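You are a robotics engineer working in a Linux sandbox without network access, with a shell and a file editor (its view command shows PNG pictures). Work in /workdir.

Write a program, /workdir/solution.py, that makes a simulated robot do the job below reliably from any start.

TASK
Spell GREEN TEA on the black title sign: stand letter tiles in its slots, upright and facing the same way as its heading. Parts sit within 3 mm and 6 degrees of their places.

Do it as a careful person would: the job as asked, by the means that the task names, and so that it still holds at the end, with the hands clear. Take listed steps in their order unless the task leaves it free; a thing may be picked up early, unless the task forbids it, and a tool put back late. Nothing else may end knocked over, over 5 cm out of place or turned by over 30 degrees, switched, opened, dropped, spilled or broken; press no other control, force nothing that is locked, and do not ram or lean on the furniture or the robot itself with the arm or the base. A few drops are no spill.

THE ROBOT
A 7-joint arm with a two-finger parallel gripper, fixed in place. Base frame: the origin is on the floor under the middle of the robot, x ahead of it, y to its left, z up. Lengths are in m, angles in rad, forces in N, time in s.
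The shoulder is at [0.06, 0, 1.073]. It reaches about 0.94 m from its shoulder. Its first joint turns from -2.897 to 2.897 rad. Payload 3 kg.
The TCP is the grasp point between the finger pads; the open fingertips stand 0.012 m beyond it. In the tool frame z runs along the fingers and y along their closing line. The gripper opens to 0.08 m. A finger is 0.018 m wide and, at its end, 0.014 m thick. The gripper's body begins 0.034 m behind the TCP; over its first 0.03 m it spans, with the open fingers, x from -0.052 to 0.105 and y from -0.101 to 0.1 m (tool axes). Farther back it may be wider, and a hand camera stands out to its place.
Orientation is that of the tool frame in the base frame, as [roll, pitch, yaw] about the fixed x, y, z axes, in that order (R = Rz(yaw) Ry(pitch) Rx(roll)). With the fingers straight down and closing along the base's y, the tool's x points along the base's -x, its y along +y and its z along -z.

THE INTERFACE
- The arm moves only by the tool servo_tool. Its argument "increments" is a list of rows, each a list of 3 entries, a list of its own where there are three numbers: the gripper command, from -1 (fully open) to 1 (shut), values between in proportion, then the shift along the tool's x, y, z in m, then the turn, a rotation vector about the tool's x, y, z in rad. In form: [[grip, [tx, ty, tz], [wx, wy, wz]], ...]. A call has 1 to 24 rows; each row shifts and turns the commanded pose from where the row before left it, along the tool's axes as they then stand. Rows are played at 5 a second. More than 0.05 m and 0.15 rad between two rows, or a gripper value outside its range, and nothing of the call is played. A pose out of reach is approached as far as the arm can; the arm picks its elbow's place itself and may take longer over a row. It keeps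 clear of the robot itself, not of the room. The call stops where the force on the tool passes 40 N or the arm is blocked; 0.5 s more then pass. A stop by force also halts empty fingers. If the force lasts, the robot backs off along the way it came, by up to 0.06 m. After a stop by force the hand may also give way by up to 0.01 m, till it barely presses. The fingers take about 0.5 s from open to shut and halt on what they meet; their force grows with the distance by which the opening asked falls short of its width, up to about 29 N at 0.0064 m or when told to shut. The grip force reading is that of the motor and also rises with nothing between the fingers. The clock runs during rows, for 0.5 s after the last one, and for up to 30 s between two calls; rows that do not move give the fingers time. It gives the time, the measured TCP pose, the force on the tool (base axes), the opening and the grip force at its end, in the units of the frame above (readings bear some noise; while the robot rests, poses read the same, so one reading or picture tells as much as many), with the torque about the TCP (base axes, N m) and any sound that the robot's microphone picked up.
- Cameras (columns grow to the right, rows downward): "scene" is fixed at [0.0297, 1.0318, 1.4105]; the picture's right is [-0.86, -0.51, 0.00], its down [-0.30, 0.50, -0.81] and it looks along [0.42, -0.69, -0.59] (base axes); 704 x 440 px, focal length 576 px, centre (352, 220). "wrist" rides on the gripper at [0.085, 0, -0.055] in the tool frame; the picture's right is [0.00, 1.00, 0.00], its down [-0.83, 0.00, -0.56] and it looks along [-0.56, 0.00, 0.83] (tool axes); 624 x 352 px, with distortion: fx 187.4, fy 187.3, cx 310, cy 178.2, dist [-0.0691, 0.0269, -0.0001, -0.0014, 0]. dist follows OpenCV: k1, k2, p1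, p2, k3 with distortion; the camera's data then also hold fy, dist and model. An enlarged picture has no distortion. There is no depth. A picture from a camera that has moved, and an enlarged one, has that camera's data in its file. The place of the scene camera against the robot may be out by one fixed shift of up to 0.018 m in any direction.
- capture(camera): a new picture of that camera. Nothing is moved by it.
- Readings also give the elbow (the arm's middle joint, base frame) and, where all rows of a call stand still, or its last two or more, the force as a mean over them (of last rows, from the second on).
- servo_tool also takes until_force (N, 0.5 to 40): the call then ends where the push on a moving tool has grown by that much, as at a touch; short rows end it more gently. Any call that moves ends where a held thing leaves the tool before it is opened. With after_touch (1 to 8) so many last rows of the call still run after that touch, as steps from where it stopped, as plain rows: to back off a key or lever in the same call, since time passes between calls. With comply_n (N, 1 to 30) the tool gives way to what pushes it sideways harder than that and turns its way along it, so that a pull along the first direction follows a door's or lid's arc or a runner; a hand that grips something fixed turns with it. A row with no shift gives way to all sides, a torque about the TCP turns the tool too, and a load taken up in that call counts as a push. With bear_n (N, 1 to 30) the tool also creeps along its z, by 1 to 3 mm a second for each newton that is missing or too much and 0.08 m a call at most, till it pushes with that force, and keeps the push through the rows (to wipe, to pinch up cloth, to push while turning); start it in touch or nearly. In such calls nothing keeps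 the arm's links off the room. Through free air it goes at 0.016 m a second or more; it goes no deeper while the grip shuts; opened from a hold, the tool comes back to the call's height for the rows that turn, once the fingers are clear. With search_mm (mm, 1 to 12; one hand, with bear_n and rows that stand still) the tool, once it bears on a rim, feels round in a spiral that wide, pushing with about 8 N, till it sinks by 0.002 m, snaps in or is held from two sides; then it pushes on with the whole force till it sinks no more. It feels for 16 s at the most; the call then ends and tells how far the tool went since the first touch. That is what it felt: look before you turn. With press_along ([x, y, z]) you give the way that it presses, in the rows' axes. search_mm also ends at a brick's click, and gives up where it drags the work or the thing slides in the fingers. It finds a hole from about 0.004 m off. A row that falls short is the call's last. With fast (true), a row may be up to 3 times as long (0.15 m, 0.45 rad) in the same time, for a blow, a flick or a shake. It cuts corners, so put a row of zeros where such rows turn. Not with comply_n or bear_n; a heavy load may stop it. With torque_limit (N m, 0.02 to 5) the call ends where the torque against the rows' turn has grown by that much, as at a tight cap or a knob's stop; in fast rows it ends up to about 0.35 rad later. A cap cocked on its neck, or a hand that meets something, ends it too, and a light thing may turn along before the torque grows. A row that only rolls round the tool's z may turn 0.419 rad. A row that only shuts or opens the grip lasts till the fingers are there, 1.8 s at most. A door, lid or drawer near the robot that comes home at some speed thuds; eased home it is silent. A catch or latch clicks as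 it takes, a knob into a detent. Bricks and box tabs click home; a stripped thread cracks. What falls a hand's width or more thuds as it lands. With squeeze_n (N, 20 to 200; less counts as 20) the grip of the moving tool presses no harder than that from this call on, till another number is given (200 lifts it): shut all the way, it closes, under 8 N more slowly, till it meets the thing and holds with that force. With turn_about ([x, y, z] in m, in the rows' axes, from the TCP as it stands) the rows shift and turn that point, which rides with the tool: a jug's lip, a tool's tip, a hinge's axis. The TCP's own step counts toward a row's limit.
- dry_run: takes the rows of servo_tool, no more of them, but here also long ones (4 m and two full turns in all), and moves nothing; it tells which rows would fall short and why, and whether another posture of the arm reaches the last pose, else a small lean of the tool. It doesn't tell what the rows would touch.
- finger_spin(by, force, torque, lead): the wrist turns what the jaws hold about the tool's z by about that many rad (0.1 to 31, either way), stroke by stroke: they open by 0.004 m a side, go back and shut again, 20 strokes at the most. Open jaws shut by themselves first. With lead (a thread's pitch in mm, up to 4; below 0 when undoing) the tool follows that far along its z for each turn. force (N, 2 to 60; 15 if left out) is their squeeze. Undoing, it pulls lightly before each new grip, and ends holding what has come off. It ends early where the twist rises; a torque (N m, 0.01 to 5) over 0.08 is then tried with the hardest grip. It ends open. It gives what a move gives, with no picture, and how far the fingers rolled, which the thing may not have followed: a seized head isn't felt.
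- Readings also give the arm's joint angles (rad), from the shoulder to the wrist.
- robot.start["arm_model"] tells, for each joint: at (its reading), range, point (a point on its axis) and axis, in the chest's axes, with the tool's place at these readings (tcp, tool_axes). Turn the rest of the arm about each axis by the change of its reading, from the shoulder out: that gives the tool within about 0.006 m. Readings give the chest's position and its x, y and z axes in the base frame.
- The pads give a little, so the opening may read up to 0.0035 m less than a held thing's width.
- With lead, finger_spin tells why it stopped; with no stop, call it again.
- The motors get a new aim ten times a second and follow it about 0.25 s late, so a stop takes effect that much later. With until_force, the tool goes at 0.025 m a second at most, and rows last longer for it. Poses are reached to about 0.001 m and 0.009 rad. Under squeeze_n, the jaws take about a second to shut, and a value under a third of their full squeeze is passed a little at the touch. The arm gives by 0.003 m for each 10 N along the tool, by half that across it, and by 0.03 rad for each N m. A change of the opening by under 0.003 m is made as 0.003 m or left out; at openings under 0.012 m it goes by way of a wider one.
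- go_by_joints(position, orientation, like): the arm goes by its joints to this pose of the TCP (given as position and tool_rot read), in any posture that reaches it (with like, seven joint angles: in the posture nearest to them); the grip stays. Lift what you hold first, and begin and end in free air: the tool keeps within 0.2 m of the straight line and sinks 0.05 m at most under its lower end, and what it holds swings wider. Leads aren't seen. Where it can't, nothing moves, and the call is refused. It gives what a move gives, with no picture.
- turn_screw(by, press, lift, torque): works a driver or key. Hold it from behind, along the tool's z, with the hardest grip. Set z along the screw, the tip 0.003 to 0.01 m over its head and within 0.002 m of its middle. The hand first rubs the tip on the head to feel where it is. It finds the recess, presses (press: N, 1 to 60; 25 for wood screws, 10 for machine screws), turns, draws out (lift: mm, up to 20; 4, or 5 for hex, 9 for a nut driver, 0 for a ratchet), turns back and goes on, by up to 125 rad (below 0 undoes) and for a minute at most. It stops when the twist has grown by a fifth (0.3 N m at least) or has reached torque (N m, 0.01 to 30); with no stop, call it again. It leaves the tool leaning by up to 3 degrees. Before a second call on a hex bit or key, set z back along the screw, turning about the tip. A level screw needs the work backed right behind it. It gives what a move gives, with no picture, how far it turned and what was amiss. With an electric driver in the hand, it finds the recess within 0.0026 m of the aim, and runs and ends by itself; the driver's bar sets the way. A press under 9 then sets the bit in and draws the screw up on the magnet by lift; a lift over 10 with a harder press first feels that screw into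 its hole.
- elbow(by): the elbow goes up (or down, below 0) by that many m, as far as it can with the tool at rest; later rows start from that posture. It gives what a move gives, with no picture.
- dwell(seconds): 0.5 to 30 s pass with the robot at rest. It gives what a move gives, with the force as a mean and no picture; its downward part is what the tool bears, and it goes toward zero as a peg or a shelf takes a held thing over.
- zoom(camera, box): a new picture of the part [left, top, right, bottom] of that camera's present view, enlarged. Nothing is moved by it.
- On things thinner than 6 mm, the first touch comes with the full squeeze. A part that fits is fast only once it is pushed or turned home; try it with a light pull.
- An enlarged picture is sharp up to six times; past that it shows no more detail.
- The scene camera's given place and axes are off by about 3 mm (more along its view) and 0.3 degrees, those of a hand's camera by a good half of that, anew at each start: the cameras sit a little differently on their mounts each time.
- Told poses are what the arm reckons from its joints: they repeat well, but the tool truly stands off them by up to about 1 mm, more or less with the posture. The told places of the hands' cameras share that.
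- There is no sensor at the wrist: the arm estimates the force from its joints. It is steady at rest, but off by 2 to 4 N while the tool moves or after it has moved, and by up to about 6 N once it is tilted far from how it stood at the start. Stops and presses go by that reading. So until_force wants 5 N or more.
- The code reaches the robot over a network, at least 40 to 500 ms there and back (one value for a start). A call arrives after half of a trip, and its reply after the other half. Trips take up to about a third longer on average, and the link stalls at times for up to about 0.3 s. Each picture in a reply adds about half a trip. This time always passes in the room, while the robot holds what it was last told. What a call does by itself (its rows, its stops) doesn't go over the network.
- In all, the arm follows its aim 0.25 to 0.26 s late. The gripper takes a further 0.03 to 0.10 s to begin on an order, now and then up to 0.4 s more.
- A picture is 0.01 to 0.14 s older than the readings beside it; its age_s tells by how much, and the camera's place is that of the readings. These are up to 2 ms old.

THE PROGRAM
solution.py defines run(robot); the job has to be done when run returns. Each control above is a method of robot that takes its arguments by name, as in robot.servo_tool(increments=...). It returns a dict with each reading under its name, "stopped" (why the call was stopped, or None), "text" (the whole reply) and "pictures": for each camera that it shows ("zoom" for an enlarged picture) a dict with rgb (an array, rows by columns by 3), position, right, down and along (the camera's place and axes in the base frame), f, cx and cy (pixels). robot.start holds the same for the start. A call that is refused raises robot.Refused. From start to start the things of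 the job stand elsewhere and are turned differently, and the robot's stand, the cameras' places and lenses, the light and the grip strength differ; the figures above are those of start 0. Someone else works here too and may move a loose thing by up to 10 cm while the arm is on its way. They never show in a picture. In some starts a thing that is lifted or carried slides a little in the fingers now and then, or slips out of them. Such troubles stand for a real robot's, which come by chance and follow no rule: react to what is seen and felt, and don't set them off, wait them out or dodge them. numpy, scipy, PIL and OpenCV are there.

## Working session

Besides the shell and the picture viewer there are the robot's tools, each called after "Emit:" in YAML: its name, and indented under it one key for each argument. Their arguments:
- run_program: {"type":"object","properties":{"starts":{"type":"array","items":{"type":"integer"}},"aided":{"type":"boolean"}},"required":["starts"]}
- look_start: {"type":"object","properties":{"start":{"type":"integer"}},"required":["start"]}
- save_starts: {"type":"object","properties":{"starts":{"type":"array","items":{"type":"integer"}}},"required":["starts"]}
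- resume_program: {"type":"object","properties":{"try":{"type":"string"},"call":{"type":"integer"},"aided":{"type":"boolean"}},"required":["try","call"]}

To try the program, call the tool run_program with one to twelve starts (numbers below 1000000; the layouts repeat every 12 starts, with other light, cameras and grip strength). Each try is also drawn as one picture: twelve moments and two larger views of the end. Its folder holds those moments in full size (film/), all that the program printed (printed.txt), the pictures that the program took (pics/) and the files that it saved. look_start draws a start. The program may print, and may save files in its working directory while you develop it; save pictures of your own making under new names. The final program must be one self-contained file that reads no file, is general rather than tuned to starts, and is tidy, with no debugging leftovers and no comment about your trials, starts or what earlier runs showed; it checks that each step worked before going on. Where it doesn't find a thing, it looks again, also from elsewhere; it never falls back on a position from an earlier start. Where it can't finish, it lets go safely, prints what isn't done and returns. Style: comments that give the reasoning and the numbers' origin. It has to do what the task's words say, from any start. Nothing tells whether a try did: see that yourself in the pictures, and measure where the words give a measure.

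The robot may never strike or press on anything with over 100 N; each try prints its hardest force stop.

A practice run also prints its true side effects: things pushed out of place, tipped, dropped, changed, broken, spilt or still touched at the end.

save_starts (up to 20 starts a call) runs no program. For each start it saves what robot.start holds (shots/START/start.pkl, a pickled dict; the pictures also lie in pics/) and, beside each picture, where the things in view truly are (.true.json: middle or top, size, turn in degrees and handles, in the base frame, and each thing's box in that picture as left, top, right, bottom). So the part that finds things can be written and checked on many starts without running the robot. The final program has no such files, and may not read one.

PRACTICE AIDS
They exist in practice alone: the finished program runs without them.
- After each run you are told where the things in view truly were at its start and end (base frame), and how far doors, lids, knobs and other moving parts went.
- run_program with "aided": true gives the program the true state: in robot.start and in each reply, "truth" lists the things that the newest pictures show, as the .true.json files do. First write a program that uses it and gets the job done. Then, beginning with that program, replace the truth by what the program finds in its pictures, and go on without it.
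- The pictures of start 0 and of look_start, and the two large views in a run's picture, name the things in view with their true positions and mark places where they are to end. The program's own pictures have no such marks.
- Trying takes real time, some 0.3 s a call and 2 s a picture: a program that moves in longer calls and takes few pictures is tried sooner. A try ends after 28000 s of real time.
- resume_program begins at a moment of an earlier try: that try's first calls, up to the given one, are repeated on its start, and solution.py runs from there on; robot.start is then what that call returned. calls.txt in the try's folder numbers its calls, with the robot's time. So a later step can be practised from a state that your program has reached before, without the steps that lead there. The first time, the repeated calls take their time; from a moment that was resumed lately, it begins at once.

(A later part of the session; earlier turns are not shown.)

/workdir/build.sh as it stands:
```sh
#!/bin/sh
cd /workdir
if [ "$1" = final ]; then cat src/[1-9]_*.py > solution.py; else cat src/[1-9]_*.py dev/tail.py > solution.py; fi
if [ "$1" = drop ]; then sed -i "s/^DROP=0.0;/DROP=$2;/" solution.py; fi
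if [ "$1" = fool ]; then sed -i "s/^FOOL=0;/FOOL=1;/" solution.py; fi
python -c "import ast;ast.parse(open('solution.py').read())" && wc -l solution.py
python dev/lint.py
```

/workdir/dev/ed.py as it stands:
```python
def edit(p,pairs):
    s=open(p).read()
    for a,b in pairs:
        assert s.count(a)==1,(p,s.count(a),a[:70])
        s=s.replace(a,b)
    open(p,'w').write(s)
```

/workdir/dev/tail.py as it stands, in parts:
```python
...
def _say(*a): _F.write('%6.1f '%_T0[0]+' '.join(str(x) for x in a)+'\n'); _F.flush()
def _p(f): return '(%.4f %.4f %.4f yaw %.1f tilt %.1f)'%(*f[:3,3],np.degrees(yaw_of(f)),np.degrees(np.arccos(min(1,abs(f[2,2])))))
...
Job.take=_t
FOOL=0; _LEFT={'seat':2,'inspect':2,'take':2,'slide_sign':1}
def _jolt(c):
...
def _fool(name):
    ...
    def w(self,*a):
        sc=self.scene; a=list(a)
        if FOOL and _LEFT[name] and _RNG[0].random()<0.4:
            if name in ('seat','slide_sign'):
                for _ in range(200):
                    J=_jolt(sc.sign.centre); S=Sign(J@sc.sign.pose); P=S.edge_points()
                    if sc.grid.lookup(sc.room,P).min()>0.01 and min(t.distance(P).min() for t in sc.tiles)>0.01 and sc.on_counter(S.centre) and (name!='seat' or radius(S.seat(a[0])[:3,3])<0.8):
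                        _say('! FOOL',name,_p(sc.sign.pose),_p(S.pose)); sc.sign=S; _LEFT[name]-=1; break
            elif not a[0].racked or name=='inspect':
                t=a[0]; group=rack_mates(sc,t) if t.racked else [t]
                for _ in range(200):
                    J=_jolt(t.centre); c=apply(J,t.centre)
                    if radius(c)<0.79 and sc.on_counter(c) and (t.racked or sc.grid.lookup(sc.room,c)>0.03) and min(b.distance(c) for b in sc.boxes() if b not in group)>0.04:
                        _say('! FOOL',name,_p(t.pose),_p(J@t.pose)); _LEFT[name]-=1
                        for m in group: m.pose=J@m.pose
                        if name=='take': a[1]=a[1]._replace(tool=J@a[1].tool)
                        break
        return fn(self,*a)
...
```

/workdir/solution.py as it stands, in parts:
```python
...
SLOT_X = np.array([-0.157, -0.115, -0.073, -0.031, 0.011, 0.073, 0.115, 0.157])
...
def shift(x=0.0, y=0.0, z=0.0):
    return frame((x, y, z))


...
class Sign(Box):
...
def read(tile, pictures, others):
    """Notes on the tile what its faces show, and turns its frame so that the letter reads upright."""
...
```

```bash
cd /workdir && cat src/2_vision.py
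```

```text
# ---------------------------------------------------------------- pictures

# The counter's teal relative to its green channel. Scaling every picture to it
# removes exposure and colour cast; the sign is then neutral at about 0.85.
COUNTER_COLOUR = np.array([0.63, 1.0, 1.02], np.float32)
# On that scale the weakest channel is over 2.3 on a tile's top, unless the picture clips below that, and over
# 1.0 on a face in the shade. Wood can be as bright as such a face, but its green is under 0.8 of its red
# or its blue under 0.7 of its green.
BRIGHT, PALE = 1.9, 1.0


def paleness(rgb):
    """The weakest channel, dimmed where the colour is that of wood."""
    r, g, b = cv2.split(cv2.GaussianBlur(rgb, (0, 0), 0.8))
    return rgb.min(2) * np.clip(np.minimum(g / r - 0.74, b / g - 0.68) / 0.13, 0.4, 1)


def camera_frame(data):
    axes = np.column_stack([data["right"], data["down"], data["along"]])
    return frame(data["position"], Rotation.from_matrix(axes).as_matrix())


class Picture:
    """A picture without distortion, with its camera and its pixel classes."""

    def __init__(self, data):
        camera = camera_frame(data)
        self.camera, self.eye, self.f = camera, camera[:3, 3], data["f"]
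        # The given centre counts from the picture's corner, arrays from the first pixel's middle.
        lens = np.array([[self.f, 0, data["cx"] - 0.5], [0, self.f, data["cy"] - 0.5], [0, 0, 1]])
        self.matrix = lens @ inverse(camera)[:3]
        rgb = data["rgb"].astype(np.float32) + 2
        r, g, b = cv2.split(cv2.GaussianBlur(rgb, (0, 0), 1.2))
        self.counter = (r < 0.79 * g) & (b > 0.85 * g) & (b < 1.22 * g) & (g > 25) & (g < 190)
        # Where too little of the counter shows, its usual green level of 90 stands in.
        gain = COUNTER_COLOUR / (np.median(rgb[self.counter], axis=0) if self.counter.mean() > 0.03 else
                                 90 * COUNTER_COLOUR)
        rgb *= gain
        self.rgb, pale = rgb, paleness(rgb)
        self.whiteness = np.log(pale + 0.3)
        self.log_brightness = np.log(rgb.mean(2))
        self.redness = np.log(rgb[..., 0] / rgb[..., 1])
        r, g, b = cv2.split(cv2.GaussianBlur(rgb, (0, 0), 0.8))
        pale = cv2.GaussianBlur(pale, (0, 0), 0.8)
        self.grey = (np.abs(np.log(r / b)) < 0.17) & (pale < 1.45)
        self.bright, white = pale > min(BRIGHT, 215 * gain.min()), (pale > PALE) & ~self.counter
        ink = (g > 1.2 * r) & (g > 1.15 * b)
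        self.tile = ndimage.binary_fill_holes(white | ink & ndimage.binary_dilation(white, iterations=3))
        self.open = np.ones(white.shape, bool)     # False where the hand is in the way

    def project(self, points):
        p = np.asarray(points) @ self.matrix[:, :3].T + self.matrix[:, 3]
        return p[..., :2] / np.maximum(p[..., 2:], 1e-3)

    def pixel_size(self, point):
        return (point - self.eye) @ self.camera[:3, 2] / self.f

    def sample(self, image, points):
        """The image's values where the points lie, zero outside it."""
        uv = self.project(points)
        return ndimage.map_coordinates(image, [uv[..., 1], uv[..., 0]], np.float32, order=1)

    def shows(self, points):
        return self.sample(self.open, points) > 0.99

    def silhouette(self, points):
        mask = np.zeros(self.open.shape, np.uint8)
        if ((points - self.eye) @ self.camera[:3, 2]).min() > 0.005:
            hull = cv2.convexHull(np.round(16 * self.project(points)).astype(np.int32))
            cv2.fillConvexPoly(mask, hull, 1, shift=4)
        return mask > 0

    def plan(self, image, grid, z):
        """The image laid onto the grid at height z."""
        cells = np.array([[grid.step, 0, grid.low[0]], [0, grid.step, grid.low[1]], [0, 0, z], [0, 0, 1]])
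        warp = self.matrix @ cells
        laid = cv2.warpPerspective(image.astype(np.float32), warp, grid.shape[::-1],
                                   flags=cv2.INTER_LINEAR | cv2.WARP_INVERSE_MAP)
        rows, columns = np.ogrid[:grid.shape[0], :grid.shape[1]]
        return laid * (warp[2, 0] * columns + warp[2, 1] * rows + warp[2, 2] > 0)


class Grid:
    """Square cells over the counter; arrays on it are indexed [y, x]."""

    def __init__(self, low, high, step):
        self.low, self.step = np.asarray(low, float), step
        self.shape = tuple(int(n) + 1 for n in (np.asarray(high) - self.low)[::-1] / step)

    def points(self):
        rows, columns = np.indices(self.shape)
        return self.low + self.step * np.stack([columns, rows], -1)

    def lookup(self, values, points):
        cells = np.round((np.asarray(points)[..., :2] - self.low) / self.step).astype(int)
        return values[np.clip(cells[..., 1], 0, self.shape[0] - 1),
                      np.clip(cells[..., 0], 0, self.shape[1] - 1)]


def agreement(pictures, kind, grid, heights):
    """For each cell, the share of the sight lines through these heights that end on that kind of pixel."""
    hits, sights = np.zeros(grid.shape, np.float32), np.zeros(grid.shape, np.float32)
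    for picture, z in itertools.product(pictures, heights):
        hits += picture.plan(getattr(picture, kind) & picture.open, grid, z)
        sights += picture.plan(picture.open, grid, z)
    return hits / np.maximum(sights, len(heights))


def rectangles(share, grid, half, ring, yaw_step, least):
    """Rectangles that are full inside and empty in a ring around, best first, as (x, y, yaw)."""
    n = int(np.hypot(*(half[:2] + ring)) / grid.step) + 1
    y, x = np.mgrid[-n:n + 1, -n:n + 1] * grid.step
    best, best_yaw = np.zeros(grid.shape, np.float32), np.zeros(grid.shape)
    for yaw in np.arange(0, np.pi, yaw_step):
        beyond = np.maximum(np.abs(x * np.cos(yaw) + y * np.sin(yaw)) - half[0],
                            np.abs(y * np.cos(yaw) - x * np.sin(yaw)) - half[1])
        inside, around = beyond < -grid.step / 2, (beyond > grid.step / 2) & (beyond < ring)
        score = cv2.filter2D(share, -1, (inside / inside.sum() - 0.7 * around / around.sum()).astype(np.float32))
        best_yaw[score > best] = yaw
        best = np.maximum(best, score)
    peaks = (best > least) & (best == ndimage.maximum_filter(best, int(2 * half[1] / grid.step) + 1))
    order = np.argsort(-best[peaks])
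    return np.column_stack([grid.points()[peaks], best_yaw[peaks]])[order]


# ---------------------------------------------------------------- fitting outlines

def find_steps(picture, image, marks, search, least):
    """How far outward of each mark the image falls most steeply; NaN where it falls by under least."""
    points, outward, along = marks
    pixel = picture.pixel_size(points)[:, None]
    count = int(max(2 * search / np.median(pixel), 4)) + 4
    offsets = 0.5 * pixel * np.arange(-count, count + 1)
    lines = points[:, None] + offsets[..., None] * outward[:, None]
    profile = np.mean([picture.sample(image, lines + (k * pixel * along)[:, None]) for k in (-1.5, 0, 1.5)], 0)
    fall = -ndimage.gaussian_filter1d(profile, 1.6, axis=1, order=1)
    index = fall[:, 3:-3].argmax(1) + 3
    rows = np.arange(len(points))
    before, peak, after = (fall[rows, index + k] for k in (-1, 0, 1))
    # A blurred step is spread over some seven of these half-pixel samples.
    found = (7 * peak > least) & (peak >= before) & (peak >= after)
    found &= picture.shows(lines[:, 0]) & picture.shows(lines[:, -1])
    fraction = 0.5 * (after - before) / np.maximum(2 * peak - before - after, 1e-9)
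    return np.where(found, offsets[rows, index] + 0.5 * pixel[:, 0] * fraction, np.nan)


def fit(box, pictures, edges, spread, searches, slack=0.0):
    """Moves the box till its edges lie on the pictures' edges; gives the share of marks that do.

    edges(picture) gives (image, marks, least step, weight) for the box as it stands.
    spread is how far it may plausibly shift and turn along its own axes, and slack
    how far the pictures may disagree. A seventh unknown, the swell in pixels, takes
    up that bright things look a little wider than they are.
    """
    start, swell, share = box.pose, 0.0, 0.0
    stiffness = 1 / np.append(spread, 0.7) ** 2
    for search in searches:
        rows, misses, pixels, weights = [], [], [], []
        for picture in pictures:
            for image, marks, least, weight in edges(picture):
                marks = [m[picture.shows(marks[0])] for m in marks]
                if len(marks[0]):
                    pixel = picture.pixel_size(marks[0])
                    point, outward = apply(inverse(box.pose), marks[0]), marks[1] @ box.pose[:3, :3]
                    rows.append(np.column_stack([outward, np.cross(point, outward), pixel]))
                    misses.append(find_steps(picture, image, marks, search, least) - swell * pixel)
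                    pixels.append(pixel)
                    weights.append(np.full(len(pixel), weight))
        if not rows:
            return 0.0
        rows, misses, pixels, weights = map(np.concatenate, (rows, misses, pixels, weights))
        found = np.isfinite(misses)
        if found.sum() < 12:
            return 0.0
        rows, misses, noise, weights = rows[found], misses[found], pixels[found] + slack, weights[found]
        drift = inverse(start) @ box.pose
        so_far = np.concatenate([drift[:3, 3], rotation_vector(drift), [swell]])
        step = np.zeros(7)
        for width in (0.5 * search, 0.25 * search, 0.1 * search, 0.0):
            w = weights / (noise ** 2 * (1 + ((misses - rows @ step) / (width + 0.7 * noise)) ** 2) ** 2)
            step = np.linalg.solve((rows.T * w) @ rows + np.diag(stiffness),
                                   (rows.T * w) @ misses - stiffness * so_far)
        box.pose = box.pose @ shift(*step[:3]) @ turn(*step[3:6])
        swell += step[6]
        share = (np.abs(misses - rows @ step) < 1.2 * noise + 0.0002).sum() / len(found)
    return share


def unhidden(marks, eye, boxes, margin=0.001):
    keep = np.ones(len(marks[0]), bool)
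    for box in boxes:
        keep &= ~box.hides(marks[0], eye, margin)
    return [m[keep] for m in marks]


def fit_tile(tile, pictures, others, spread, searches, slack=0.0):
    def edges(picture):
        marks = tile.outline(picture.eye, max(0.0015, 3 * picture.pixel_size(tile.centre)))
        marks = unhidden(marks, picture.eye, others)
        # White on white gives no edge, so marks with another tile behind them are left out too.
        keep = np.ones(len(marks[0]), bool)
        for other in others:
            if isinstance(other, Tile):
                keep &= ~other.hides(2 * marks[0] - picture.eye, picture.eye)
        return [(picture.whiteness, [m[keep] for m in marks], 0.2, 1.0)]
    return fit(tile, pictures, edges, spread, searches, slack)


def fit_sign(sign, pictures, empty, others, spread, searches, slack=0.0):
    """The outline, grey against teal, finds the sign; the sharper rims of its empty slots settle it."""
    def edges(picture):
        spacing = max(0.002, 3 * picture.pixel_size(sign.centre))
        outline = unhidden(sign.outline(picture.eye, 2 * spacing), picture.eye, others, 0.002)
        result = [(picture.redness, outline, 0.15, 0.3)]
        if len(empty):
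            rims = unhidden(sign.slot_rims(empty, picture.eye, spacing), picture.eye, others, 0.002)
            result.append((picture.log_brightness, rims, 0.12, 1.0))
        return result
    return fit(sign, pictures, edges, spread, searches, slack)


def whiteness_of(tile, pictures, others=()):
    """The share of the tile's body that shows white, in the median picture; None if it is out of view."""
    points = apply(tile.pose, lattice((-0.7, 0.7, 4), (-0.4, 0.4, 2), (-0.8, 0.8, 6)) * TILE_HALF)
    points = points[points[:, 2] > tile.rim + 0.003]
    shares = []
    for picture in pictures:
        seen = unhidden([points[picture.shows(points)]], picture.eye, others, 0.0)[0]
        if len(seen) > len(points) / 3:
            shares.append(picture.sample(picture.tile, seen).mean())
    # Of two pictures the better one counts, as one face may lie in deep shade.
    return sorted(shares)[len(shares) // 2] if shares else None


# ---------------------------------------------------------------- finding the sign and the tiles

# Pictures from different sides disagree by this much through the camera mount's error.
MOUNT_SLACK = 0.0007
LEVEL = 0.002       # how far a thing that stands on the counter may seem to tilt


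def slot_contrast(sign, pictures, x):
    """How unlike the sign's plain top the middle line looks at x, in the picture where it does least."""
    middle = apply(sign.pose, lattice((x - 0.006, x + 0.006, 5), (-0.004, 0.004, 3), (0.018, 0.018, 1)))
    beside = apply(sign.pose, lattice((-0.15, 0.15, 15), (-0.022, 0.022, 2), (0.018, 0.018, 1)))
    contrasts = []
    for picture in pictures:
        if picture.shows(middle).all() and picture.shows(beside).sum() > 8:
            plain = np.median(picture.sample(picture.log_brightness, beside[picture.shows(beside)]))
            contrasts.append(np.abs(picture.sample(picture.log_brightness, middle) - plain).mean())
    return min(contrasts, default=np.nan)


def match_sign(pose, pictures, filled, front_known):
    """How well a sign about this frame, with tiles in the filled slots, matches the pictures, and that sign."""
    sign, spread = Sign(pose), [0.02, 0.02, 0.003, LEVEL, LEVEL, 0.1]
    seated = [sign.seated(slot) for slot in filled]
    if fit_sign(sign, pictures, [], seated, spread, (0.015, 0.008, 0.004), MOUNT_SLACK) < 0.35:
        return 0.0, sign
    if not front_known:
        # The space between the words lies at x = 0.04; at x = -0.04 there is a slot.
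        evidence = slot_contrast(sign, pictures, -0.04) - slot_contrast(sign, pictures, 0.04)
        if not abs(evidence) > 0.12:
            return 0.0, sign
        sign.pose = sign.pose @ turn(z=np.pi * (evidence < 0))
    empty = [slot for slot in range(len(WORD)) if slot not in filled]
    return fit_sign(sign, pictures, empty, seated, spread, (0.003, 0.002), MOUNT_SLACK), sign


def find_sign(pictures, low, high, filled, before):
    """The sign, or None. One that was seen before keeps its front: it can only have been moved a little."""
    grid, top = Grid(low, high, 0.004), [COUNTER_Z + 2 * SIGN_HALF[2]]
    share = agreement(pictures, "grey", grid, top)
    if filled:
        share = np.minimum(share + agreement(pictures, "tile", grid, top), 1)
    poses = [standing(x, y, COUNTER_Z + SIGN_HALF[2], yaw)
             for x, y, yaw in rectangles(share, grid, SIGN_HALF, 0.025, np.radians(3), 0.25)[:6]]
    if before:
        poses = [before.pose] + [pose @ turn(z=np.pi * (pose[:3, 0] @ before.pose[:3, 0] < 0)) for pose in poses]
    best = (0.0, None)
    for _ in range(2):
        best = max([best] + [match_sign(pose, pictures, filled, bool(before)) for pose in poses], key=lambda m: m[0])
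        # Its long edges match wherever it lies along them, so the best one is also tried at shifts along itself.
        poses = [best[1].pose @ shift(x) for x in (-0.04, -0.02, 0.02, 0.04)] if best[1] else []
    return best[1] if best[0] > 0.5 else None


def stands_on_counter(tile, pictures):
    """Whether the counter shows right before a face of the tile; a rack reaches out 0.02 m there."""
    for picture, side in itertools.product(pictures, (-1, 1)):
        before = apply(tile.pose, lattice((-0.012, 0.012, 5), (0.012 * side, 0.012 * side, 1), (0, 0, 1)))
        before[:, 2] = COUNTER_Z
        if picture.sample(picture.counter & picture.open, before).mean() > 0.75:
            return True
    return False


def find_standing_tiles(pictures, low, high, known, neighbours):
    """Tiles that stand on the counter or in a rack, other than the known boxes.

    Every sight line through a standing tile ends on a pale pixel, and through its top on a bright one.
    Cells for which that holds in all pictures make up its footprint.
    """
    grid, guesses = Grid(low, high, 0.002), []
    for z in COUNTER_Z + TILE_HALF[2] + np.array([0.0, RACK_FLOOR]):
        share = (agreement(pictures, "bright", grid, [z + TILE_HALF[2] - 0.001])
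                 * agreement(pictures, "tile", grid, [z - 0.008, z + 0.008])) ** 2
        guesses += [Tile(standing(x, y, z, yaw), COUNTER_Z + RACK_TOP)
                    for x, y, yaw in rectangles(share, grid, TILE_HALF, 0.008, np.radians(7.5), 0.3)[:30]]
    tiles = []
    for tile in confirm(guesses, pictures, known, neighbours, [0.005, 0.005, 0.004, LEVEL, LEVEL, 0.15], 0.45):
        # The camera's mount makes heights read wrong by 3 mm from close by, and by twice that from afar.
        foot = tile.centre[2] - TILE_HALF[2] - COUNTER_Z
        if foot < 0.0025 or stands_on_counter(tile, pictures):
            tile.rim = COUNTER_Z
        if -0.007 < foot < RACK_TOP + 0.005:
            tiles.append(tile)
    return tiles


def unexplained(picture, known):
    """The pixels that are open to view and do not show one of the known tiles."""
    mask = picture.open.copy()
    for tile in known:
        if isinstance(tile, Tile):
            mask &= ~picture.silhouette(tile.corners(0.002))
    return mask


def stray_spots(pictures, low, high, known):
    """Middles of places, a fair part of a tile in size, that look pale from all sides and are no known tile."""
    grid, heights = Grid(low, high, 0.004), COUNTER_Z + np.arange(0.004, 0.09, 0.006)
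    strays = [picture.tile & unexplained(picture, known) for picture in pictures]
    solid = np.array([(agreement(pictures, "tile", grid, [z]) > 0.7)
                      & (sum(picture.plan(stray, grid, z) for picture, stray in zip(pictures, strays)) > 1.5)
                      for z in heights])
    parts, count = ndimage.label(ndimage.binary_opening(solid, np.ones((1, 2, 2))))
    cells = [np.argwhere(parts == k) for k in range(1, count + 1)]
    # A whole tile fills 300 of these cells.
    return [np.append(grid.low + grid.step * c.mean(0)[:0:-1], heights[c[:, 0]].mean()) for c in cells if len(c) > 40]


def find_fallen_tiles(pictures, poses, known):
    """Tiles about these frames, however they lie or lean."""
    # A box that may turn freely matches a white cap or label by up to 0.7; a real tile reaches 0.9.
    tiles = confirm([Tile(pose) for pose in poses], pictures, known, [], [0.005] * 3 + [0.15] * 3, 0.75)
    for tile in tiles:
        tile.settle()
    # It must rest on something, and the sign is the highest thing to fall onto.
    return [tile for tile in tiles if tile.corners()[:, 2].min() < COUNTER_Z + 2 * SIGN_HALF[2] + 0.008]


def likely_poses(pictures, spot, known):
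    """Frames for a tile about this spot whose silhouettes cover most stray pale pixels and fewest others."""
    views = []
    for picture in sorted(pictures, key=lambda p: np.linalg.norm(p.eye - spot)):
        points = spot + lattice((-0.055, 0.055, 25), (-0.055, 0.055, 25)) @ picture.camera[:3, :2].T
        telling = picture.sample(unexplained(picture, known), points) > 0.5
        for box in known:
            telling &= ~box.hides(points, picture.eye)
        if picture.shows(spot[None])[0] and len(views) < 5:
            views.append((picture.eye, points[telling], 2 * picture.sample(picture.tile, points[telling]) - 1))
    # Level on the counter, then any way at all, 0.35 rad apart; ever closer variations of the best follow.
    level = lattice((-0.01, 0.01, 3), (-0.01, 0.01, 3), (0, 0, 1), (0, np.pi / 2, 2), (0, np.pi / 2, 2), (0, 2.8, 9))
    slanted = lattice((0, 0, 1), (0, 0, 1), (0, 0, 1), (0, 2.8, 9), (0, np.pi / 2, 5), (0, 5.9, 18))
    poses, chance = [], np.random.default_rng(0)
    for starts, free in ((level, 0), (slanted, 1)):
        middles, turns = spot + starts[:, :3], Rotation.from_euler("yxz", starts[:, 3:])
        for width in (1.0, 0.7, 0.5, 0.3, 0.0):
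            axes, scores = turns.as_matrix(), np.zeros(len(turns))
            middles[:, 2] = np.maximum(free * middles[:, 2], COUNTER_Z + np.abs(axes[:, 2]) @ TILE_HALF)
            for eye, points, values in views:
                enter, leave = crossing(TILE_HALF, (eye - middles)[:, None] @ axes, (points - eye) @ axes)
                scores += (enter < leave) @ values
            best = np.tile(np.argsort(-scores)[:12], 30)
            noise = width * chance.normal(size=(len(best), 6)) * (np.arange(len(best)) >= 12)[:, None]
            middles = middles[best] + 0.005 * noise[:, :3]
            turns = Rotation.from_rotvec(0.2 * noise[:, 3:] * (free, free, 1)) * turns[best]
        poses += [frame(middles[k], turns[k].as_matrix()) for k in range(2)]
    return poses


def find_tiles(pictures, low, high, known, neighbours, wanted, hints=()):
    """The tiles between these corners. Where no standing one matches well, any position is tried, if wanted there."""
    tiles = find_standing_tiles(pictures, low, high, known, neighbours)
    certain = known + neighbours + [tile for tile in tiles if tile.score > 0.9]
    spots = [spot for spot in stray_spots(pictures, low, high, certain) if wanted(spot)]
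    poses = list(hints) + [pose for spot in spots for pose in likely_poses(pictures, spot, certain)]
    for tile in find_fallen_tiles(pictures, poses, certain):
        rivals = [other for other in tiles if apart(other.pose, tile.pose)[0] < 0.02 or other.overlaps(tile)]
        if all(tile.lean > 0.15 and tile.score > rival.score for rival in rivals):
            tiles = [other for other in tiles if other not in rivals] + [tile]
    return tiles


def confirm(guesses, pictures, known, neighbours, spread, least):
    """Fits the guessed tiles and keeps those that match the pictures and are not inside a better one."""
    for tile in guesses:
        others = known + [t for t in guesses + neighbours if 0.025 < np.linalg.norm(t.centre - tile.centre) < 0.15]
        share = fit_tile(tile, pictures, others, spread, (0.005, 0.003, 0.002), MOUNT_SLACK)
        tile.score = share * (whiteness_of(tile, pictures, known) or 0.0) ** 2
    tiles = []
    for tile in sorted(guesses, key=lambda guess: -guess.score):
        if tile.score > least and not any(box.overlaps(tile) for box in known + tiles):
            tiles.append(tile)
    return tiles


# ---------------------------------------------------------------- reading letters

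# The face without its rounded border, as a reader sees it, in cells of 0.5 mm.
FACE = lattice((0.026, -0.026, 105), (-0.0155, 0.0155, 63)).reshape(105, 63, 2)


def pattern_of(ink):
    """The ink stretched to fill a square, so that the letter's size and place do not count."""
    rows, columns = np.nonzero(ink > 0.5)
    cut = ink[rows.min():rows.max() + 1, columns.min():columns.max() + 1].astype(np.float32)
    square = cv2.GaussianBlur(cv2.resize(cut, (24, 24), interpolation=cv2.INTER_AREA), (0, 0), 1.0)
    return unit((square - square.mean()).ravel())


# OpenCV's stroke font, drawn this bold, correlates with the tiles' letters by about 0.9.
PATTERNS = {letter: pattern_of(cv2.putText(np.zeros((170, 170), np.uint8), letter, (30, 130),
                                           cv2.FONT_HERSHEY_SIMPLEX, 4, 1, 15))
            for letter in string.ascii_uppercase}


def ink_on(tile, side, picture, others):
    """How much of the light each cell of a face takes away; None if the face is not in plain view."""
    points = apply(tile.pose, np.dstack([-side * FACE[..., 1], np.full(FACE.shape[:2], side * TILE_HALF[1]),
                                         FACE[..., 0]]))
    if side * tile.pose[:3, 1] @ unit(picture.eye - tile.centre) < 0.25:
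        return None
    seen = picture.shows(points) & (points[..., 2] > tile.rim + 0.002)
    for box in others:
        seen &= ~box.hides(points, picture.eye)
    if seen[:76].mean() < 0.85 and seen[-76:].mean() < 0.85 or seen[30:-30].mean() < 0.85:
        return None
    red = np.where(seen, picture.sample(picture.rgb[..., 0], points), 0)
    # Closing wipes out the strokes, 5 mm wide, and leaves the bare face with its shading.
    return seen * (1 - red / np.maximum(ndimage.grey_closing(red, (21, 21)), 1e-3))


def read(tile, pictures, others):
    """Notes on the tile what its faces show, and turns its frame so that the letter reads upright."""
    best = (0.0, None, None)
    for picture, side in itertools.product(pictures, (-1, 1)):
        ink = ink_on(tile, side, picture, others)
        if ink is None:
            continue
        strength = np.percentile(ink, 96)
        if strength < 0.15:     # strokes take away 0.3 even in a blurred picture
            if side < 0:
                tile.letter, tile.match = None, 0.0
            continue
        ink = np.minimum(ink / strength, 1)
        parts = ndimage.label(ink > 0.5)[0]
        strokes = parts == np.bincount(parts[parts > 0]).argmax()
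        ink *= ndimage.binary_dilation(strokes, iterations=3)
        rows = np.nonzero(strokes)[0]
        # The letters sit 6 mm above the middle, which tells which end is up.
        inverted = rows.min() + rows.max() > len(ink)
        pattern = pattern_of(ink[::-1, ::-1] if inverted else ink)
        letter = max(PATTERNS, key=lambda name: PATTERNS[name] @ pattern)
        if np.ptp(rows) > 30 and PATTERNS[letter] @ pattern > best[0]:
            best = (PATTERNS[letter] @ pattern, letter, turn(z=np.pi * (side > 0)) @ turn(y=np.pi * inverted))
    if best[0] > 0.72:
        tile.match, tile.letter, tile.pose = best[0], best[1], tile.pose @ best[2]
```

```bash
cd /workdir && ./build.sh fool
```

```text
1891 solution.py
unknown attribute __name__ 1881
unknown attribute __dict__ 1831
unknown attribute _replace 1873
```

Emit:
run_program:
  starts: [11,9,10]
  aided: true

```text
start 11: the program ran to its end; ended at 811 s after 491 calls; force stops 0; side effects: none; picture: runs/023_start11/film.png
truly, at the start (base frame, m): title sign middle [0.609, 0.467, 0.818], turned -88.0 degrees; letter g tile middle [0.84, 0.113, 0.836], turned -51.0 degrees; letter r tile middle [0.348, 0.568, 0.836], turned -45.0 degrees; letter e tile middle [0.294, 0.514, 0.836], turned -45.0 degrees; letter e tile middle [0.255, 0.613, 0.829], turned -148.0 degrees; letter n tile middle [0.781, 0.065, 0.836], turned -51.0 degrees; letter t tile middle [0.261, 0.547, 0.836], turned -45.0 degrees; letter e tile middle [0.78, 0.185, 0.836], turned -51.0 degrees; letter a tile middle [0.721, 0.137, 0.836], turned -51.0 degrees; letter m tile middle [0.327, 0.481, 0.836], turned -45.0 degrees; letter s tile middle [0.315, 0.601, 0.836], turned -45.0 degrees; oak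 letter rack middle [0.321, 0.541, 0.808], turned -45.0 degrees; bottle cap middle [0.39, 0.763, 0.916], turned -35.0 degrees; bitters bottle middle [0.39, 0.763, 0.865], turned -35.0 degrees
truly, at the end (base frame, m): title sign middle [0.608, 0.468, 0.818], turned -88.0 degrees; letter g tile middle [0.603, 0.625, 0.851], turned -89.0 degrees; letter r tile middle [0.604, 0.583, 0.851], turned -88.0 degrees; letter e tile middle [0.606, 0.541, 0.851], turned -88.0 degrees; letter e tile middle [0.607, 0.499, 0.851], turned -89.0 degrees; letter n tile middle [0.608, 0.457, 0.851], turned -89.0 degrees; letter t tile middle [0.61, 0.395, 0.851], turned -89.0 degrees; letter e tile middle [0.612, 0.353, 0.851], turned -88.0 degrees; letter a tile middle [0.613, 0.311, 0.851], turned -88.0 degrees; letter m tile middle [0.329, 0.482, 0.836], turned -43.0 degrees; oak letter rack middle [0.322, 0.542, 0.808], turned -45.0 degrees; letter s tile middle [0.315, 0.601, 0.836], turned -45.0 degrees
Looking again: the fingers did not close on what they should.
Looking again: a tile is not where it was.
Looking again: a tile is not where it was.
Looking again: a tile is not where it was.
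Looking again: a tile is not where it was.
Looking again: the fingers did not close on what they should.
Looking again: the sign is not where it was.
Looking again: the sign is not where it was.
Looking again: a tile is not where it was.
GREEN TEA stands on the sign.
clock 811 cpu 81 calls 620

start 9: the program ran to its end; ended at 606 s after 335 calls; force stops 0; side effects: none; picture: runs/023_start9/film.png
truly, at the start (base frame, m): title sign middle [0.476, 0.627, 0.818], turned 53.0 degrees; letter g tile middle [0.786, 0.262, 0.836], turned -65.0 degrees; letter r tile middle [0.302, 0.757, 0.836], turned -28.0 degrees; letter e tile middle [0.266, 0.69, 0.836], turned -28.0 degrees; letter e tile middle [0.344, 0.735, 0.836], turned -28.0 degrees; letter n tile middle [0.717, 0.23, 0.836], turned -65.0 degrees; letter t tile middle [0.225, 0.713, 0.836], turned -28.0 degrees; letter e tile middle [0.747, 0.347, 0.836], turned -65.0 degrees; letter a tile middle [0.678, 0.315, 0.836], turned -65.0 degrees
truly, at the end (base frame, m): title sign middle [0.477, 0.627, 0.818], turned 52.0 degrees; letter g tile middle [0.38, 0.502, 0.851], turned 52.0 degrees; letter r tile middle [0.407, 0.536, 0.851], turned 53.0 degrees; letter e tile middle [0.458, 0.603, 0.851], turned 52.0 degrees; letter e tile middle [0.547, 0.717, 0.851], turned 52.0 degrees; letter n tile middle [0.483, 0.635, 0.851], turned 52.0 degrees; letter t tile middle [0.521, 0.684, 0.851], turned 52.0 degrees; letter e tile middle [0.433, 0.569, 0.851], turned 52.0 degrees; letter a tile middle [0.573, 0.75, 0.851], turned 52.0 degrees; letter m tile middle [0.308, 0.668, 0.836], turned -28.0 degrees; oak letter rack middle [0.284, 0.724, 0.808], turned -28.0 degrees
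truly, parts that move: middle toy truck wheel turns from 0 (shut) to 360 (open) degrees: -0 at the start, -0 to -0 on the way, -0 at the end
Looking again: the sign is not where it was.
Looking again: the sign is not where it was.
Looking again: a tile is not where it was.
GREEN TEA stands on the sign.
clock 606 cpu 27 calls 438

start 10: the program ran to its end; ended at 869 s after 475 calls; force stops 0; side effects: none; picture: runs/023_start10/film.png
truly, at the start (base frame, m): title sign middle [0.532, 0.484, 0.818], turned -142.0 degrees; letter g tile middle [0.903, 0.117, 0.829], turned 133.0 degrees; letter r tile middle [0.4, 0.608, 0.829], turned -70.0 degrees; letter e tile middle [0.326, 0.512, 0.836], turned -43.0 degrees; letter e tile middle [0.412, 0.535, 0.836], turned -43.0 degrees; letter n tile middle [0.774, 0.039, 0.836], turned -55.0 degrees; letter t tile middle [0.291, 0.544, 0.836], turned -43.0 degrees; letter e tile middle [0.781, 0.16, 0.836], turned -55.0 degrees; letter a tile middle [0.719, 0.116, 0.836], turned -55.0 degrees; letter m tile middle [0.36, 0.48, 0.836], turned -43.0 degrees; oak letter rack middle [0.352, 0.54, 0.808], turned -43.0 degrees; letter s tile middle [0.344, 0.6, 0.836], turned -43.0 degrees; letter k tile middle [0.746, 0.077, 0.836], turned -55.0 degrees
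truly, at the end (base frame, m): title sign middle [0.531, 0.476, 0.818], turned -144.0 degrees; letter g tile middle [0.658, 0.569, 0.851], turned -144.0 degrees; letter r tile middle [0.623, 0.544, 0.851], turned -142.0 degrees; letter e tile middle [0.59, 0.518, 0.851], turned -144.0 degrees; letter e tile middle [0.556, 0.494, 0.851], turned -144.0 degrees; letter n tile middle [0.522, 0.469, 0.851], turned -144.0 degrees; letter t tile middle [0.473, 0.432, 0.851], turned -143.0 degrees; letter e tile middle [0.439, 0.408, 0.851], turned -143.0 degrees; letter a tile middle [0.405, 0.383, 0.851], turned -144.0 degrees; letter m tile middle [0.357, 0.479, 0.836], turned -46.0 degrees; oak letter rack middle [0.351, 0.539, 0.808], turned -46.0 degrees
Looking again: the fingers did not close on what they should.
Looking again: the fingers did not close on what they should.
Looking again: the sign is not where it was.
Looking again: a tile is not where it was.
Looking again: the tile slipped out of the fingers.
Looking again: the tile slipped out of the fingers.
Looking again: the sign is not where it was.
GREEN TEA stands on the sign.
clock 869 cpu 77 calls 606
```

```bash
cd /workdir && grep -h "FOOL seat\|FOOL slide" runs/023_start11/trace.txt runs/023_start9/trace.txt runs/023_start10/trace.txt runs/022_start11/trace.txt | cut -c1-170; echo; for s in 9 10 11; do echo "start $s lower_into: $(grep -c '< lower_into True' runs/023_start$s/trace.txt) ok, $(grep -c '< lower_into False' runs/023_start$s/trace.txt) failed"; done
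```

```text
 539.5 ! FOOL seat (0.6090 0.4714 0.8161 yaw -88.2 tilt 0.1) (0.6476 0.4920 0.8161 yaw -79.9 tilt 0.1)
 593.2 ! FOOL seat (0.6074 0.4710 0.8165 yaw -88.0 tilt 0.1) (0.5463 0.4702 0.8165 yaw -75.9 tilt 0.1)
 189.4 ! FOOL seat (0.4161 0.5914 0.8164 yaw 1.5 tilt 0.1) (0.4015 0.5699 0.8164 yaw 12.6 tilt 0.1)
 205.2 ! FOOL seat (0.4190 0.5913 0.8162 yaw 1.4 tilt 0.1) (0.4042 0.6002 0.8162 yaw 7.3 tilt 0.1)
 296.4 ! FOOL seat (0.5368 0.4815 0.8146 yaw -143.2 tilt 0.0) (0.5057 0.4910 0.8146 yaw -142.7 tilt 0.0)
 673.1 ! FOOL seat (0.5340 0.4754 0.8146 yaw -143.9 tilt 0.0) (0.5758 0.4638 0.8146 yaw -146.5 tilt 0.0)
  22.9 ! FOOL slide_sign (0.6091 0.4708 0.8166 yaw -88.1 tilt 0.1) (0.5824 0.4142 0.8166 yaw -103.5 tilt 0.1)
 126.4 ! FOOL seat (0.5689 0.4307 0.8171 yaw -88.0 tilt 0.0) (0.5676 0.3862 0.8171 yaw -93.3 tilt 0.0)
 164.6 ! FOOL seat (0.5703 0.3890 0.8163 yaw -87.9 tilt 0.1) (0.5345 0.4153 0.8163 yaw -72.4 tilt 0.1)

start 9 lower_into: 8 ok, 0 failed
start 10 lower_into: 8 ok, 0 failed
start 11 lower_into: 8 ok, 0 failed
```

View /workdir/runs/023_start11/film.png

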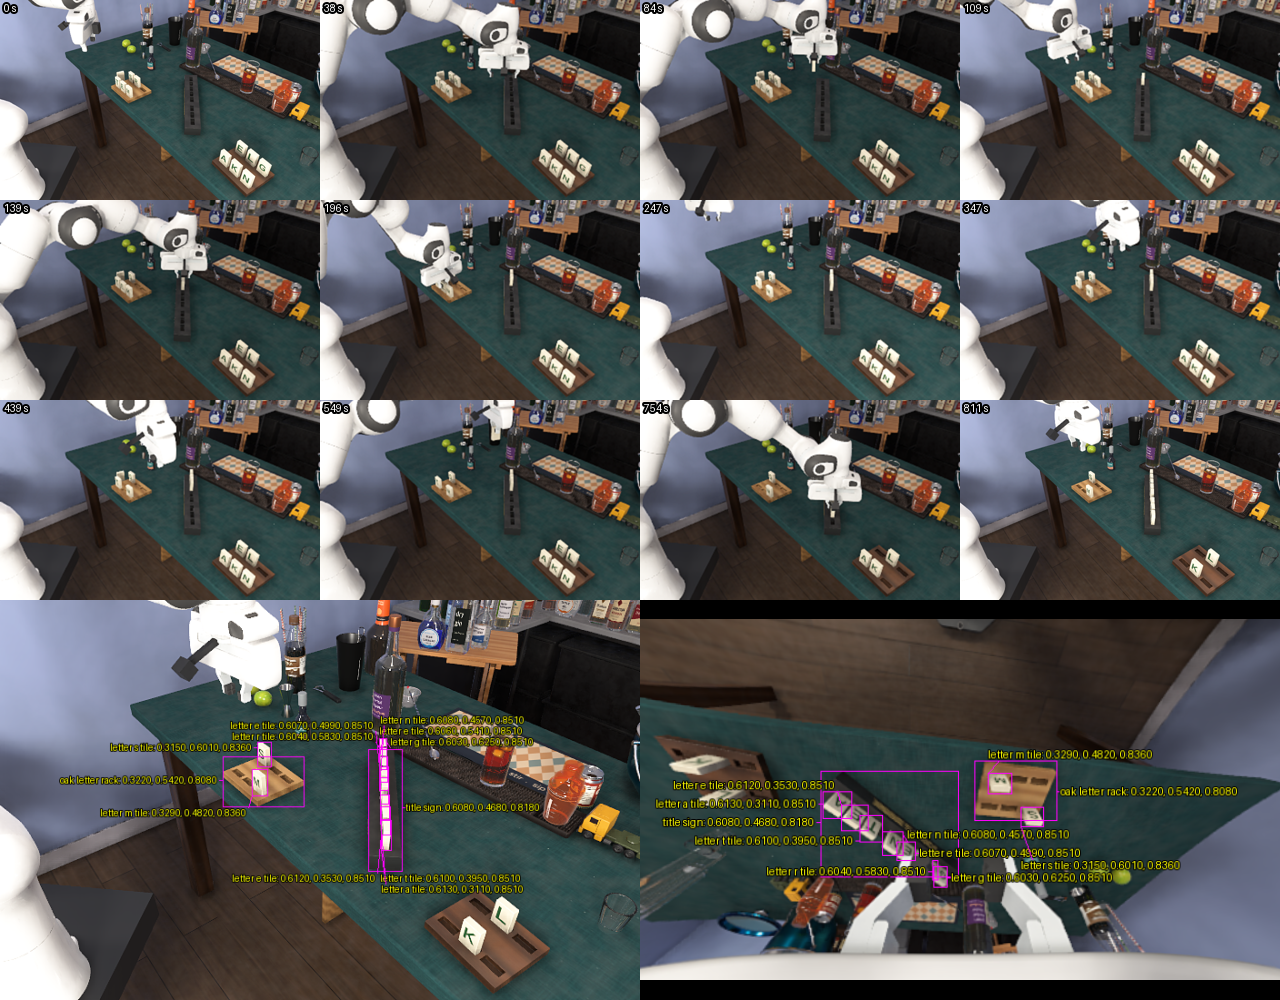

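```bash
cd /workdir && cat > /tmp/e.py <<'EOF'
exec(open('dev/ed.py').read())
edit('dev/tail.py',[
("""        if FOOL and _LEFT[name] and _RNG[0].random()<0.4:
""","""        if FOOL==2 and name=='seat':
            _SEATS[0]+=1
            if _SEATS[0] in (1,5,8):
                way=-np.sign(SLOT_X[a[0]]) if _SEATS[0]==1 else (1 if _SEATS[0]==5 else -1)
                S=Sign(sc.sign.pose@shift(0.042*way)); _say('! FOOL pitch',a[0],way,_p(sc.sign.pose),_p(S.pose)); sc.sign=S
        if FOOL==1 and _LEFT[name] and _RNG[0].random()<0.4:
"""),
("FOOL=0; _LEFT","FOOL=0; _SEATS=[0]; _LEFT"),
])
edit('build.sh',[('python -c "import ast','if [ "$1" = pitch ]; then sed -i "s/^FOOL=0;/FOOL=2;/" solution.py; fi\npython -c "import ast')])
EOF
python /tmp/e.py && ./build.sh pitch
```

```text
1896 solution.py
unknown attribute __name__ 1886
unknown attribute __dict__ 1831
unknown attribute _replace 1878
```

Emit:
run_program:
  starts: [11,9,4]
  aided: true

```text
start 11: the program ran to its end; ended at 846 s after 499 calls; force stops 0; side effects: none; picture: runs/024_start11/film.png
truly, at the start (base frame, m): title sign middle [0.609, 0.467, 0.818], turned -88.0 degrees; letter g tile middle [0.84, 0.113, 0.836], turned -51.0 degrees; letter r tile middle [0.348, 0.568, 0.836], turned -45.0 degrees; letter e tile middle [0.294, 0.514, 0.836], turned -45.0 degrees; letter e tile middle [0.255, 0.613, 0.829], turned -148.0 degrees; letter n tile middle [0.781, 0.065, 0.836], turned -51.0 degrees; letter t tile middle [0.261, 0.547, 0.836], turned -45.0 degrees; letter e tile middle [0.78, 0.185, 0.836], turned -51.0 degrees; letter a tile middle [0.721, 0.137, 0.836], turned -51.0 degrees; letter m tile middle [0.327, 0.481, 0.836], turned -45.0 degrees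; letter s tile middle [0.315, 0.601, 0.836], turned -45.0 degrees; oak letter rack middle [0.321, 0.541, 0.808], turned -45.0 degrees; bottle cap middle [0.39, 0.763, 0.916], turned -35.0 degrees; bitters bottle middle [0.39, 0.763, 0.865], turned -35.0 degrees
truly, at the end (base frame, m): title sign middle [0.606, 0.468, 0.818], turned -88.0 degrees; letter g tile middle [0.603, 0.584, 0.851], turned -88.0 degrees; letter r tile middle [0.452, 0.4, 0.829], turned -44.0 degrees; letter e tile middle [0.295, 0.514, 0.836], turned -44.0 degrees; letter e tile middle [0.255, 0.613, 0.829], turned -148.0 degrees; letter n tile middle [0.781, 0.065, 0.836], turned -50.0 degrees; letter t tile middle [0.261, 0.547, 0.836], turned -44.0 degrees; letter e tile middle [0.78, 0.186, 0.836], turned -50.0 degrees; letter a tile middle [0.721, 0.137, 0.836], turned -50.0 degrees; letter m tile middle [0.328, 0.481, 0.836], turned -45.0 degrees; oak letter rack middle [0.322, 0.541, 0.808], turned -44.0 degrees; letter s tile middle [0.315, 0.601, 0.836], turned -44.0 degrees
Looking again: no tile for the empty slots was found or can be taken.
Looking again: no tile for the empty slots was found or can be taken.
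Looking again: a tile is not where it was.
Looking again: a tile is not where it was.
Looking again: a tile is not where it was.
Looking again: no tile for the empty slots was found or can be taken.
Looking again: a tile is not where it was.
Looking again: a tile is not where it was.
Looking again: a tile is not where it was.
Looking again: no tile for the empty slots was found or can be taken.
Looking again: a tile is not where it was.
Looking again: a tile is not where it was.
Not done: no tile in slot 1 (G), slot 3 (E), slot 4 (E), slot 5 (N), slot 6 (T), slot 7 (E), slot 8 (A)
clock 846 cpu 129 calls 624

start 9: the program ran to its end; ended at 932 s after 500 calls; force stops 0; side effects: none; picture: runs/024_start9/film.png
truly, at the start (base frame, m): title sign middle [0.476, 0.627, 0.818], turned 53.0 degrees; letter g tile middle [0.786, 0.262, 0.836], turned -65.0 degrees; letter r tile middle [0.302, 0.757, 0.836], turned -28.0 degrees; letter e tile middle [0.266, 0.69, 0.836], turned -28.0 degrees; letter e tile middle [0.344, 0.735, 0.836], turned -28.0 degrees; letter n tile middle [0.717, 0.23, 0.836], turned -65.0 degrees; letter t tile middle [0.225, 0.713, 0.836], turned -28.0 degrees; letter e tile middle [0.747, 0.347, 0.836], turned -65.0 degrees; letter a tile middle [0.678, 0.315, 0.836], turned -65.0 degrees
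truly, at the end (base frame, m): title sign middle [0.477, 0.627, 0.818], turned 53.0 degrees; letter g tile middle [0.381, 0.503, 0.851], turned 53.0 degrees; letter r tile middle [0.408, 0.536, 0.851], turned 53.0 degrees; letter e tile middle [0.547, 0.718, 0.851], turned 52.0 degrees; letter e tile middle [0.458, 0.603, 0.851], turned 52.0 degrees; letter n tile middle [0.483, 0.636, 0.851], turned 53.0 degrees; letter t tile middle [0.521, 0.685, 0.851], turned 53.0 degrees; letter e tile middle [0.433, 0.57, 0.851], turned 53.0 degrees; letter a tile middle [0.573, 0.751, 0.851], turned 52.0 degrees; letter m tile middle [0.308, 0.668, 0.836], turned -28.0 degrees; oak letter rack middle [0.284, 0.724, 0.808], turned -28.0 degrees
truly, parts that move: middle toy truck wheel turns from 0 (shut) to 360 (open) degrees: -0 at the start, -0 to -0 on the way, -0 at the end
Looking again: the tile did not go into its slot.
Looking again: the sign cannot be looked at from close by.
Looking again: the sign is not where it was.
Looking again: the tile did not go into its slot.
GREEN TEA stands on the sign.
clock 932 cpu 35 calls 648

start 4: the program ran to its end; ended at 726 s after 405 calls; force stops 0; side effects: none; picture: runs/024_start4/film.png
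truly, at the start (base frame, m): title sign middle [0.602, 0.55, 0.818], turned -74.0 degrees; letter g tile middle [0.79, 0.233, 0.836], turned -41.0 degrees; letter r tile middle [0.29, 0.705, 0.836], turned -54.0 degrees; letter e tile middle [0.229, 0.659, 0.836], turned -54.0 degrees; letter e tile middle [0.318, 0.667, 0.836], turned -54.0 degrees; letter n tile middle [0.741, 0.175, 0.836], turned -41.0 degrees; letter t tile middle [0.201, 0.697, 0.836], turned -54.0 degrees; letter e tile middle [0.719, 0.294, 0.836], turned -41.0 degrees; letter a tile middle [0.669, 0.236, 0.836], turned -41.0 degrees; letter k tile middle [0.705, 0.206, 0.836], turned -41.0 degrees; walnut letter rack middle [0.73, 0.235, 0.808], turned -41.0 degrees; letter l tile middle [0.754, 0.264, 0.836], turned -41.0 degrees
truly, at the end (base frame, m): title sign middle [0.599, 0.55, 0.818], turned -74.0 degrees; letter g tile middle [0.556, 0.701, 0.851], turned -74.0 degrees; letter r tile middle [0.567, 0.661, 0.851], turned -74.0 degrees; letter e tile middle [0.579, 0.619, 0.851], turned -74.0 degrees; letter e tile middle [0.591, 0.579, 0.851], turned -74.0 degrees; letter n tile middle [0.603, 0.539, 0.851], turned -74.0 degrees; letter t tile middle [0.619, 0.48, 0.851], turned -74.0 degrees; letter e tile middle [0.632, 0.439, 0.851], turned -74.0 degrees; letter a tile middle [0.643, 0.399, 0.851], turned -74.0 degrees; letter m tile middle [0.254, 0.62, 0.836], turned -53.0 degrees; oak letter rack middle [0.256, 0.68, 0.808], turned -53.0 degrees
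Looking again: the tile did not go into its slot.
Looking again: the sign is not where it was.
Looking again: the tile did not go into its slot.
GREEN TEA stands on the sign.
clock 726 cpu 25 calls 529
```

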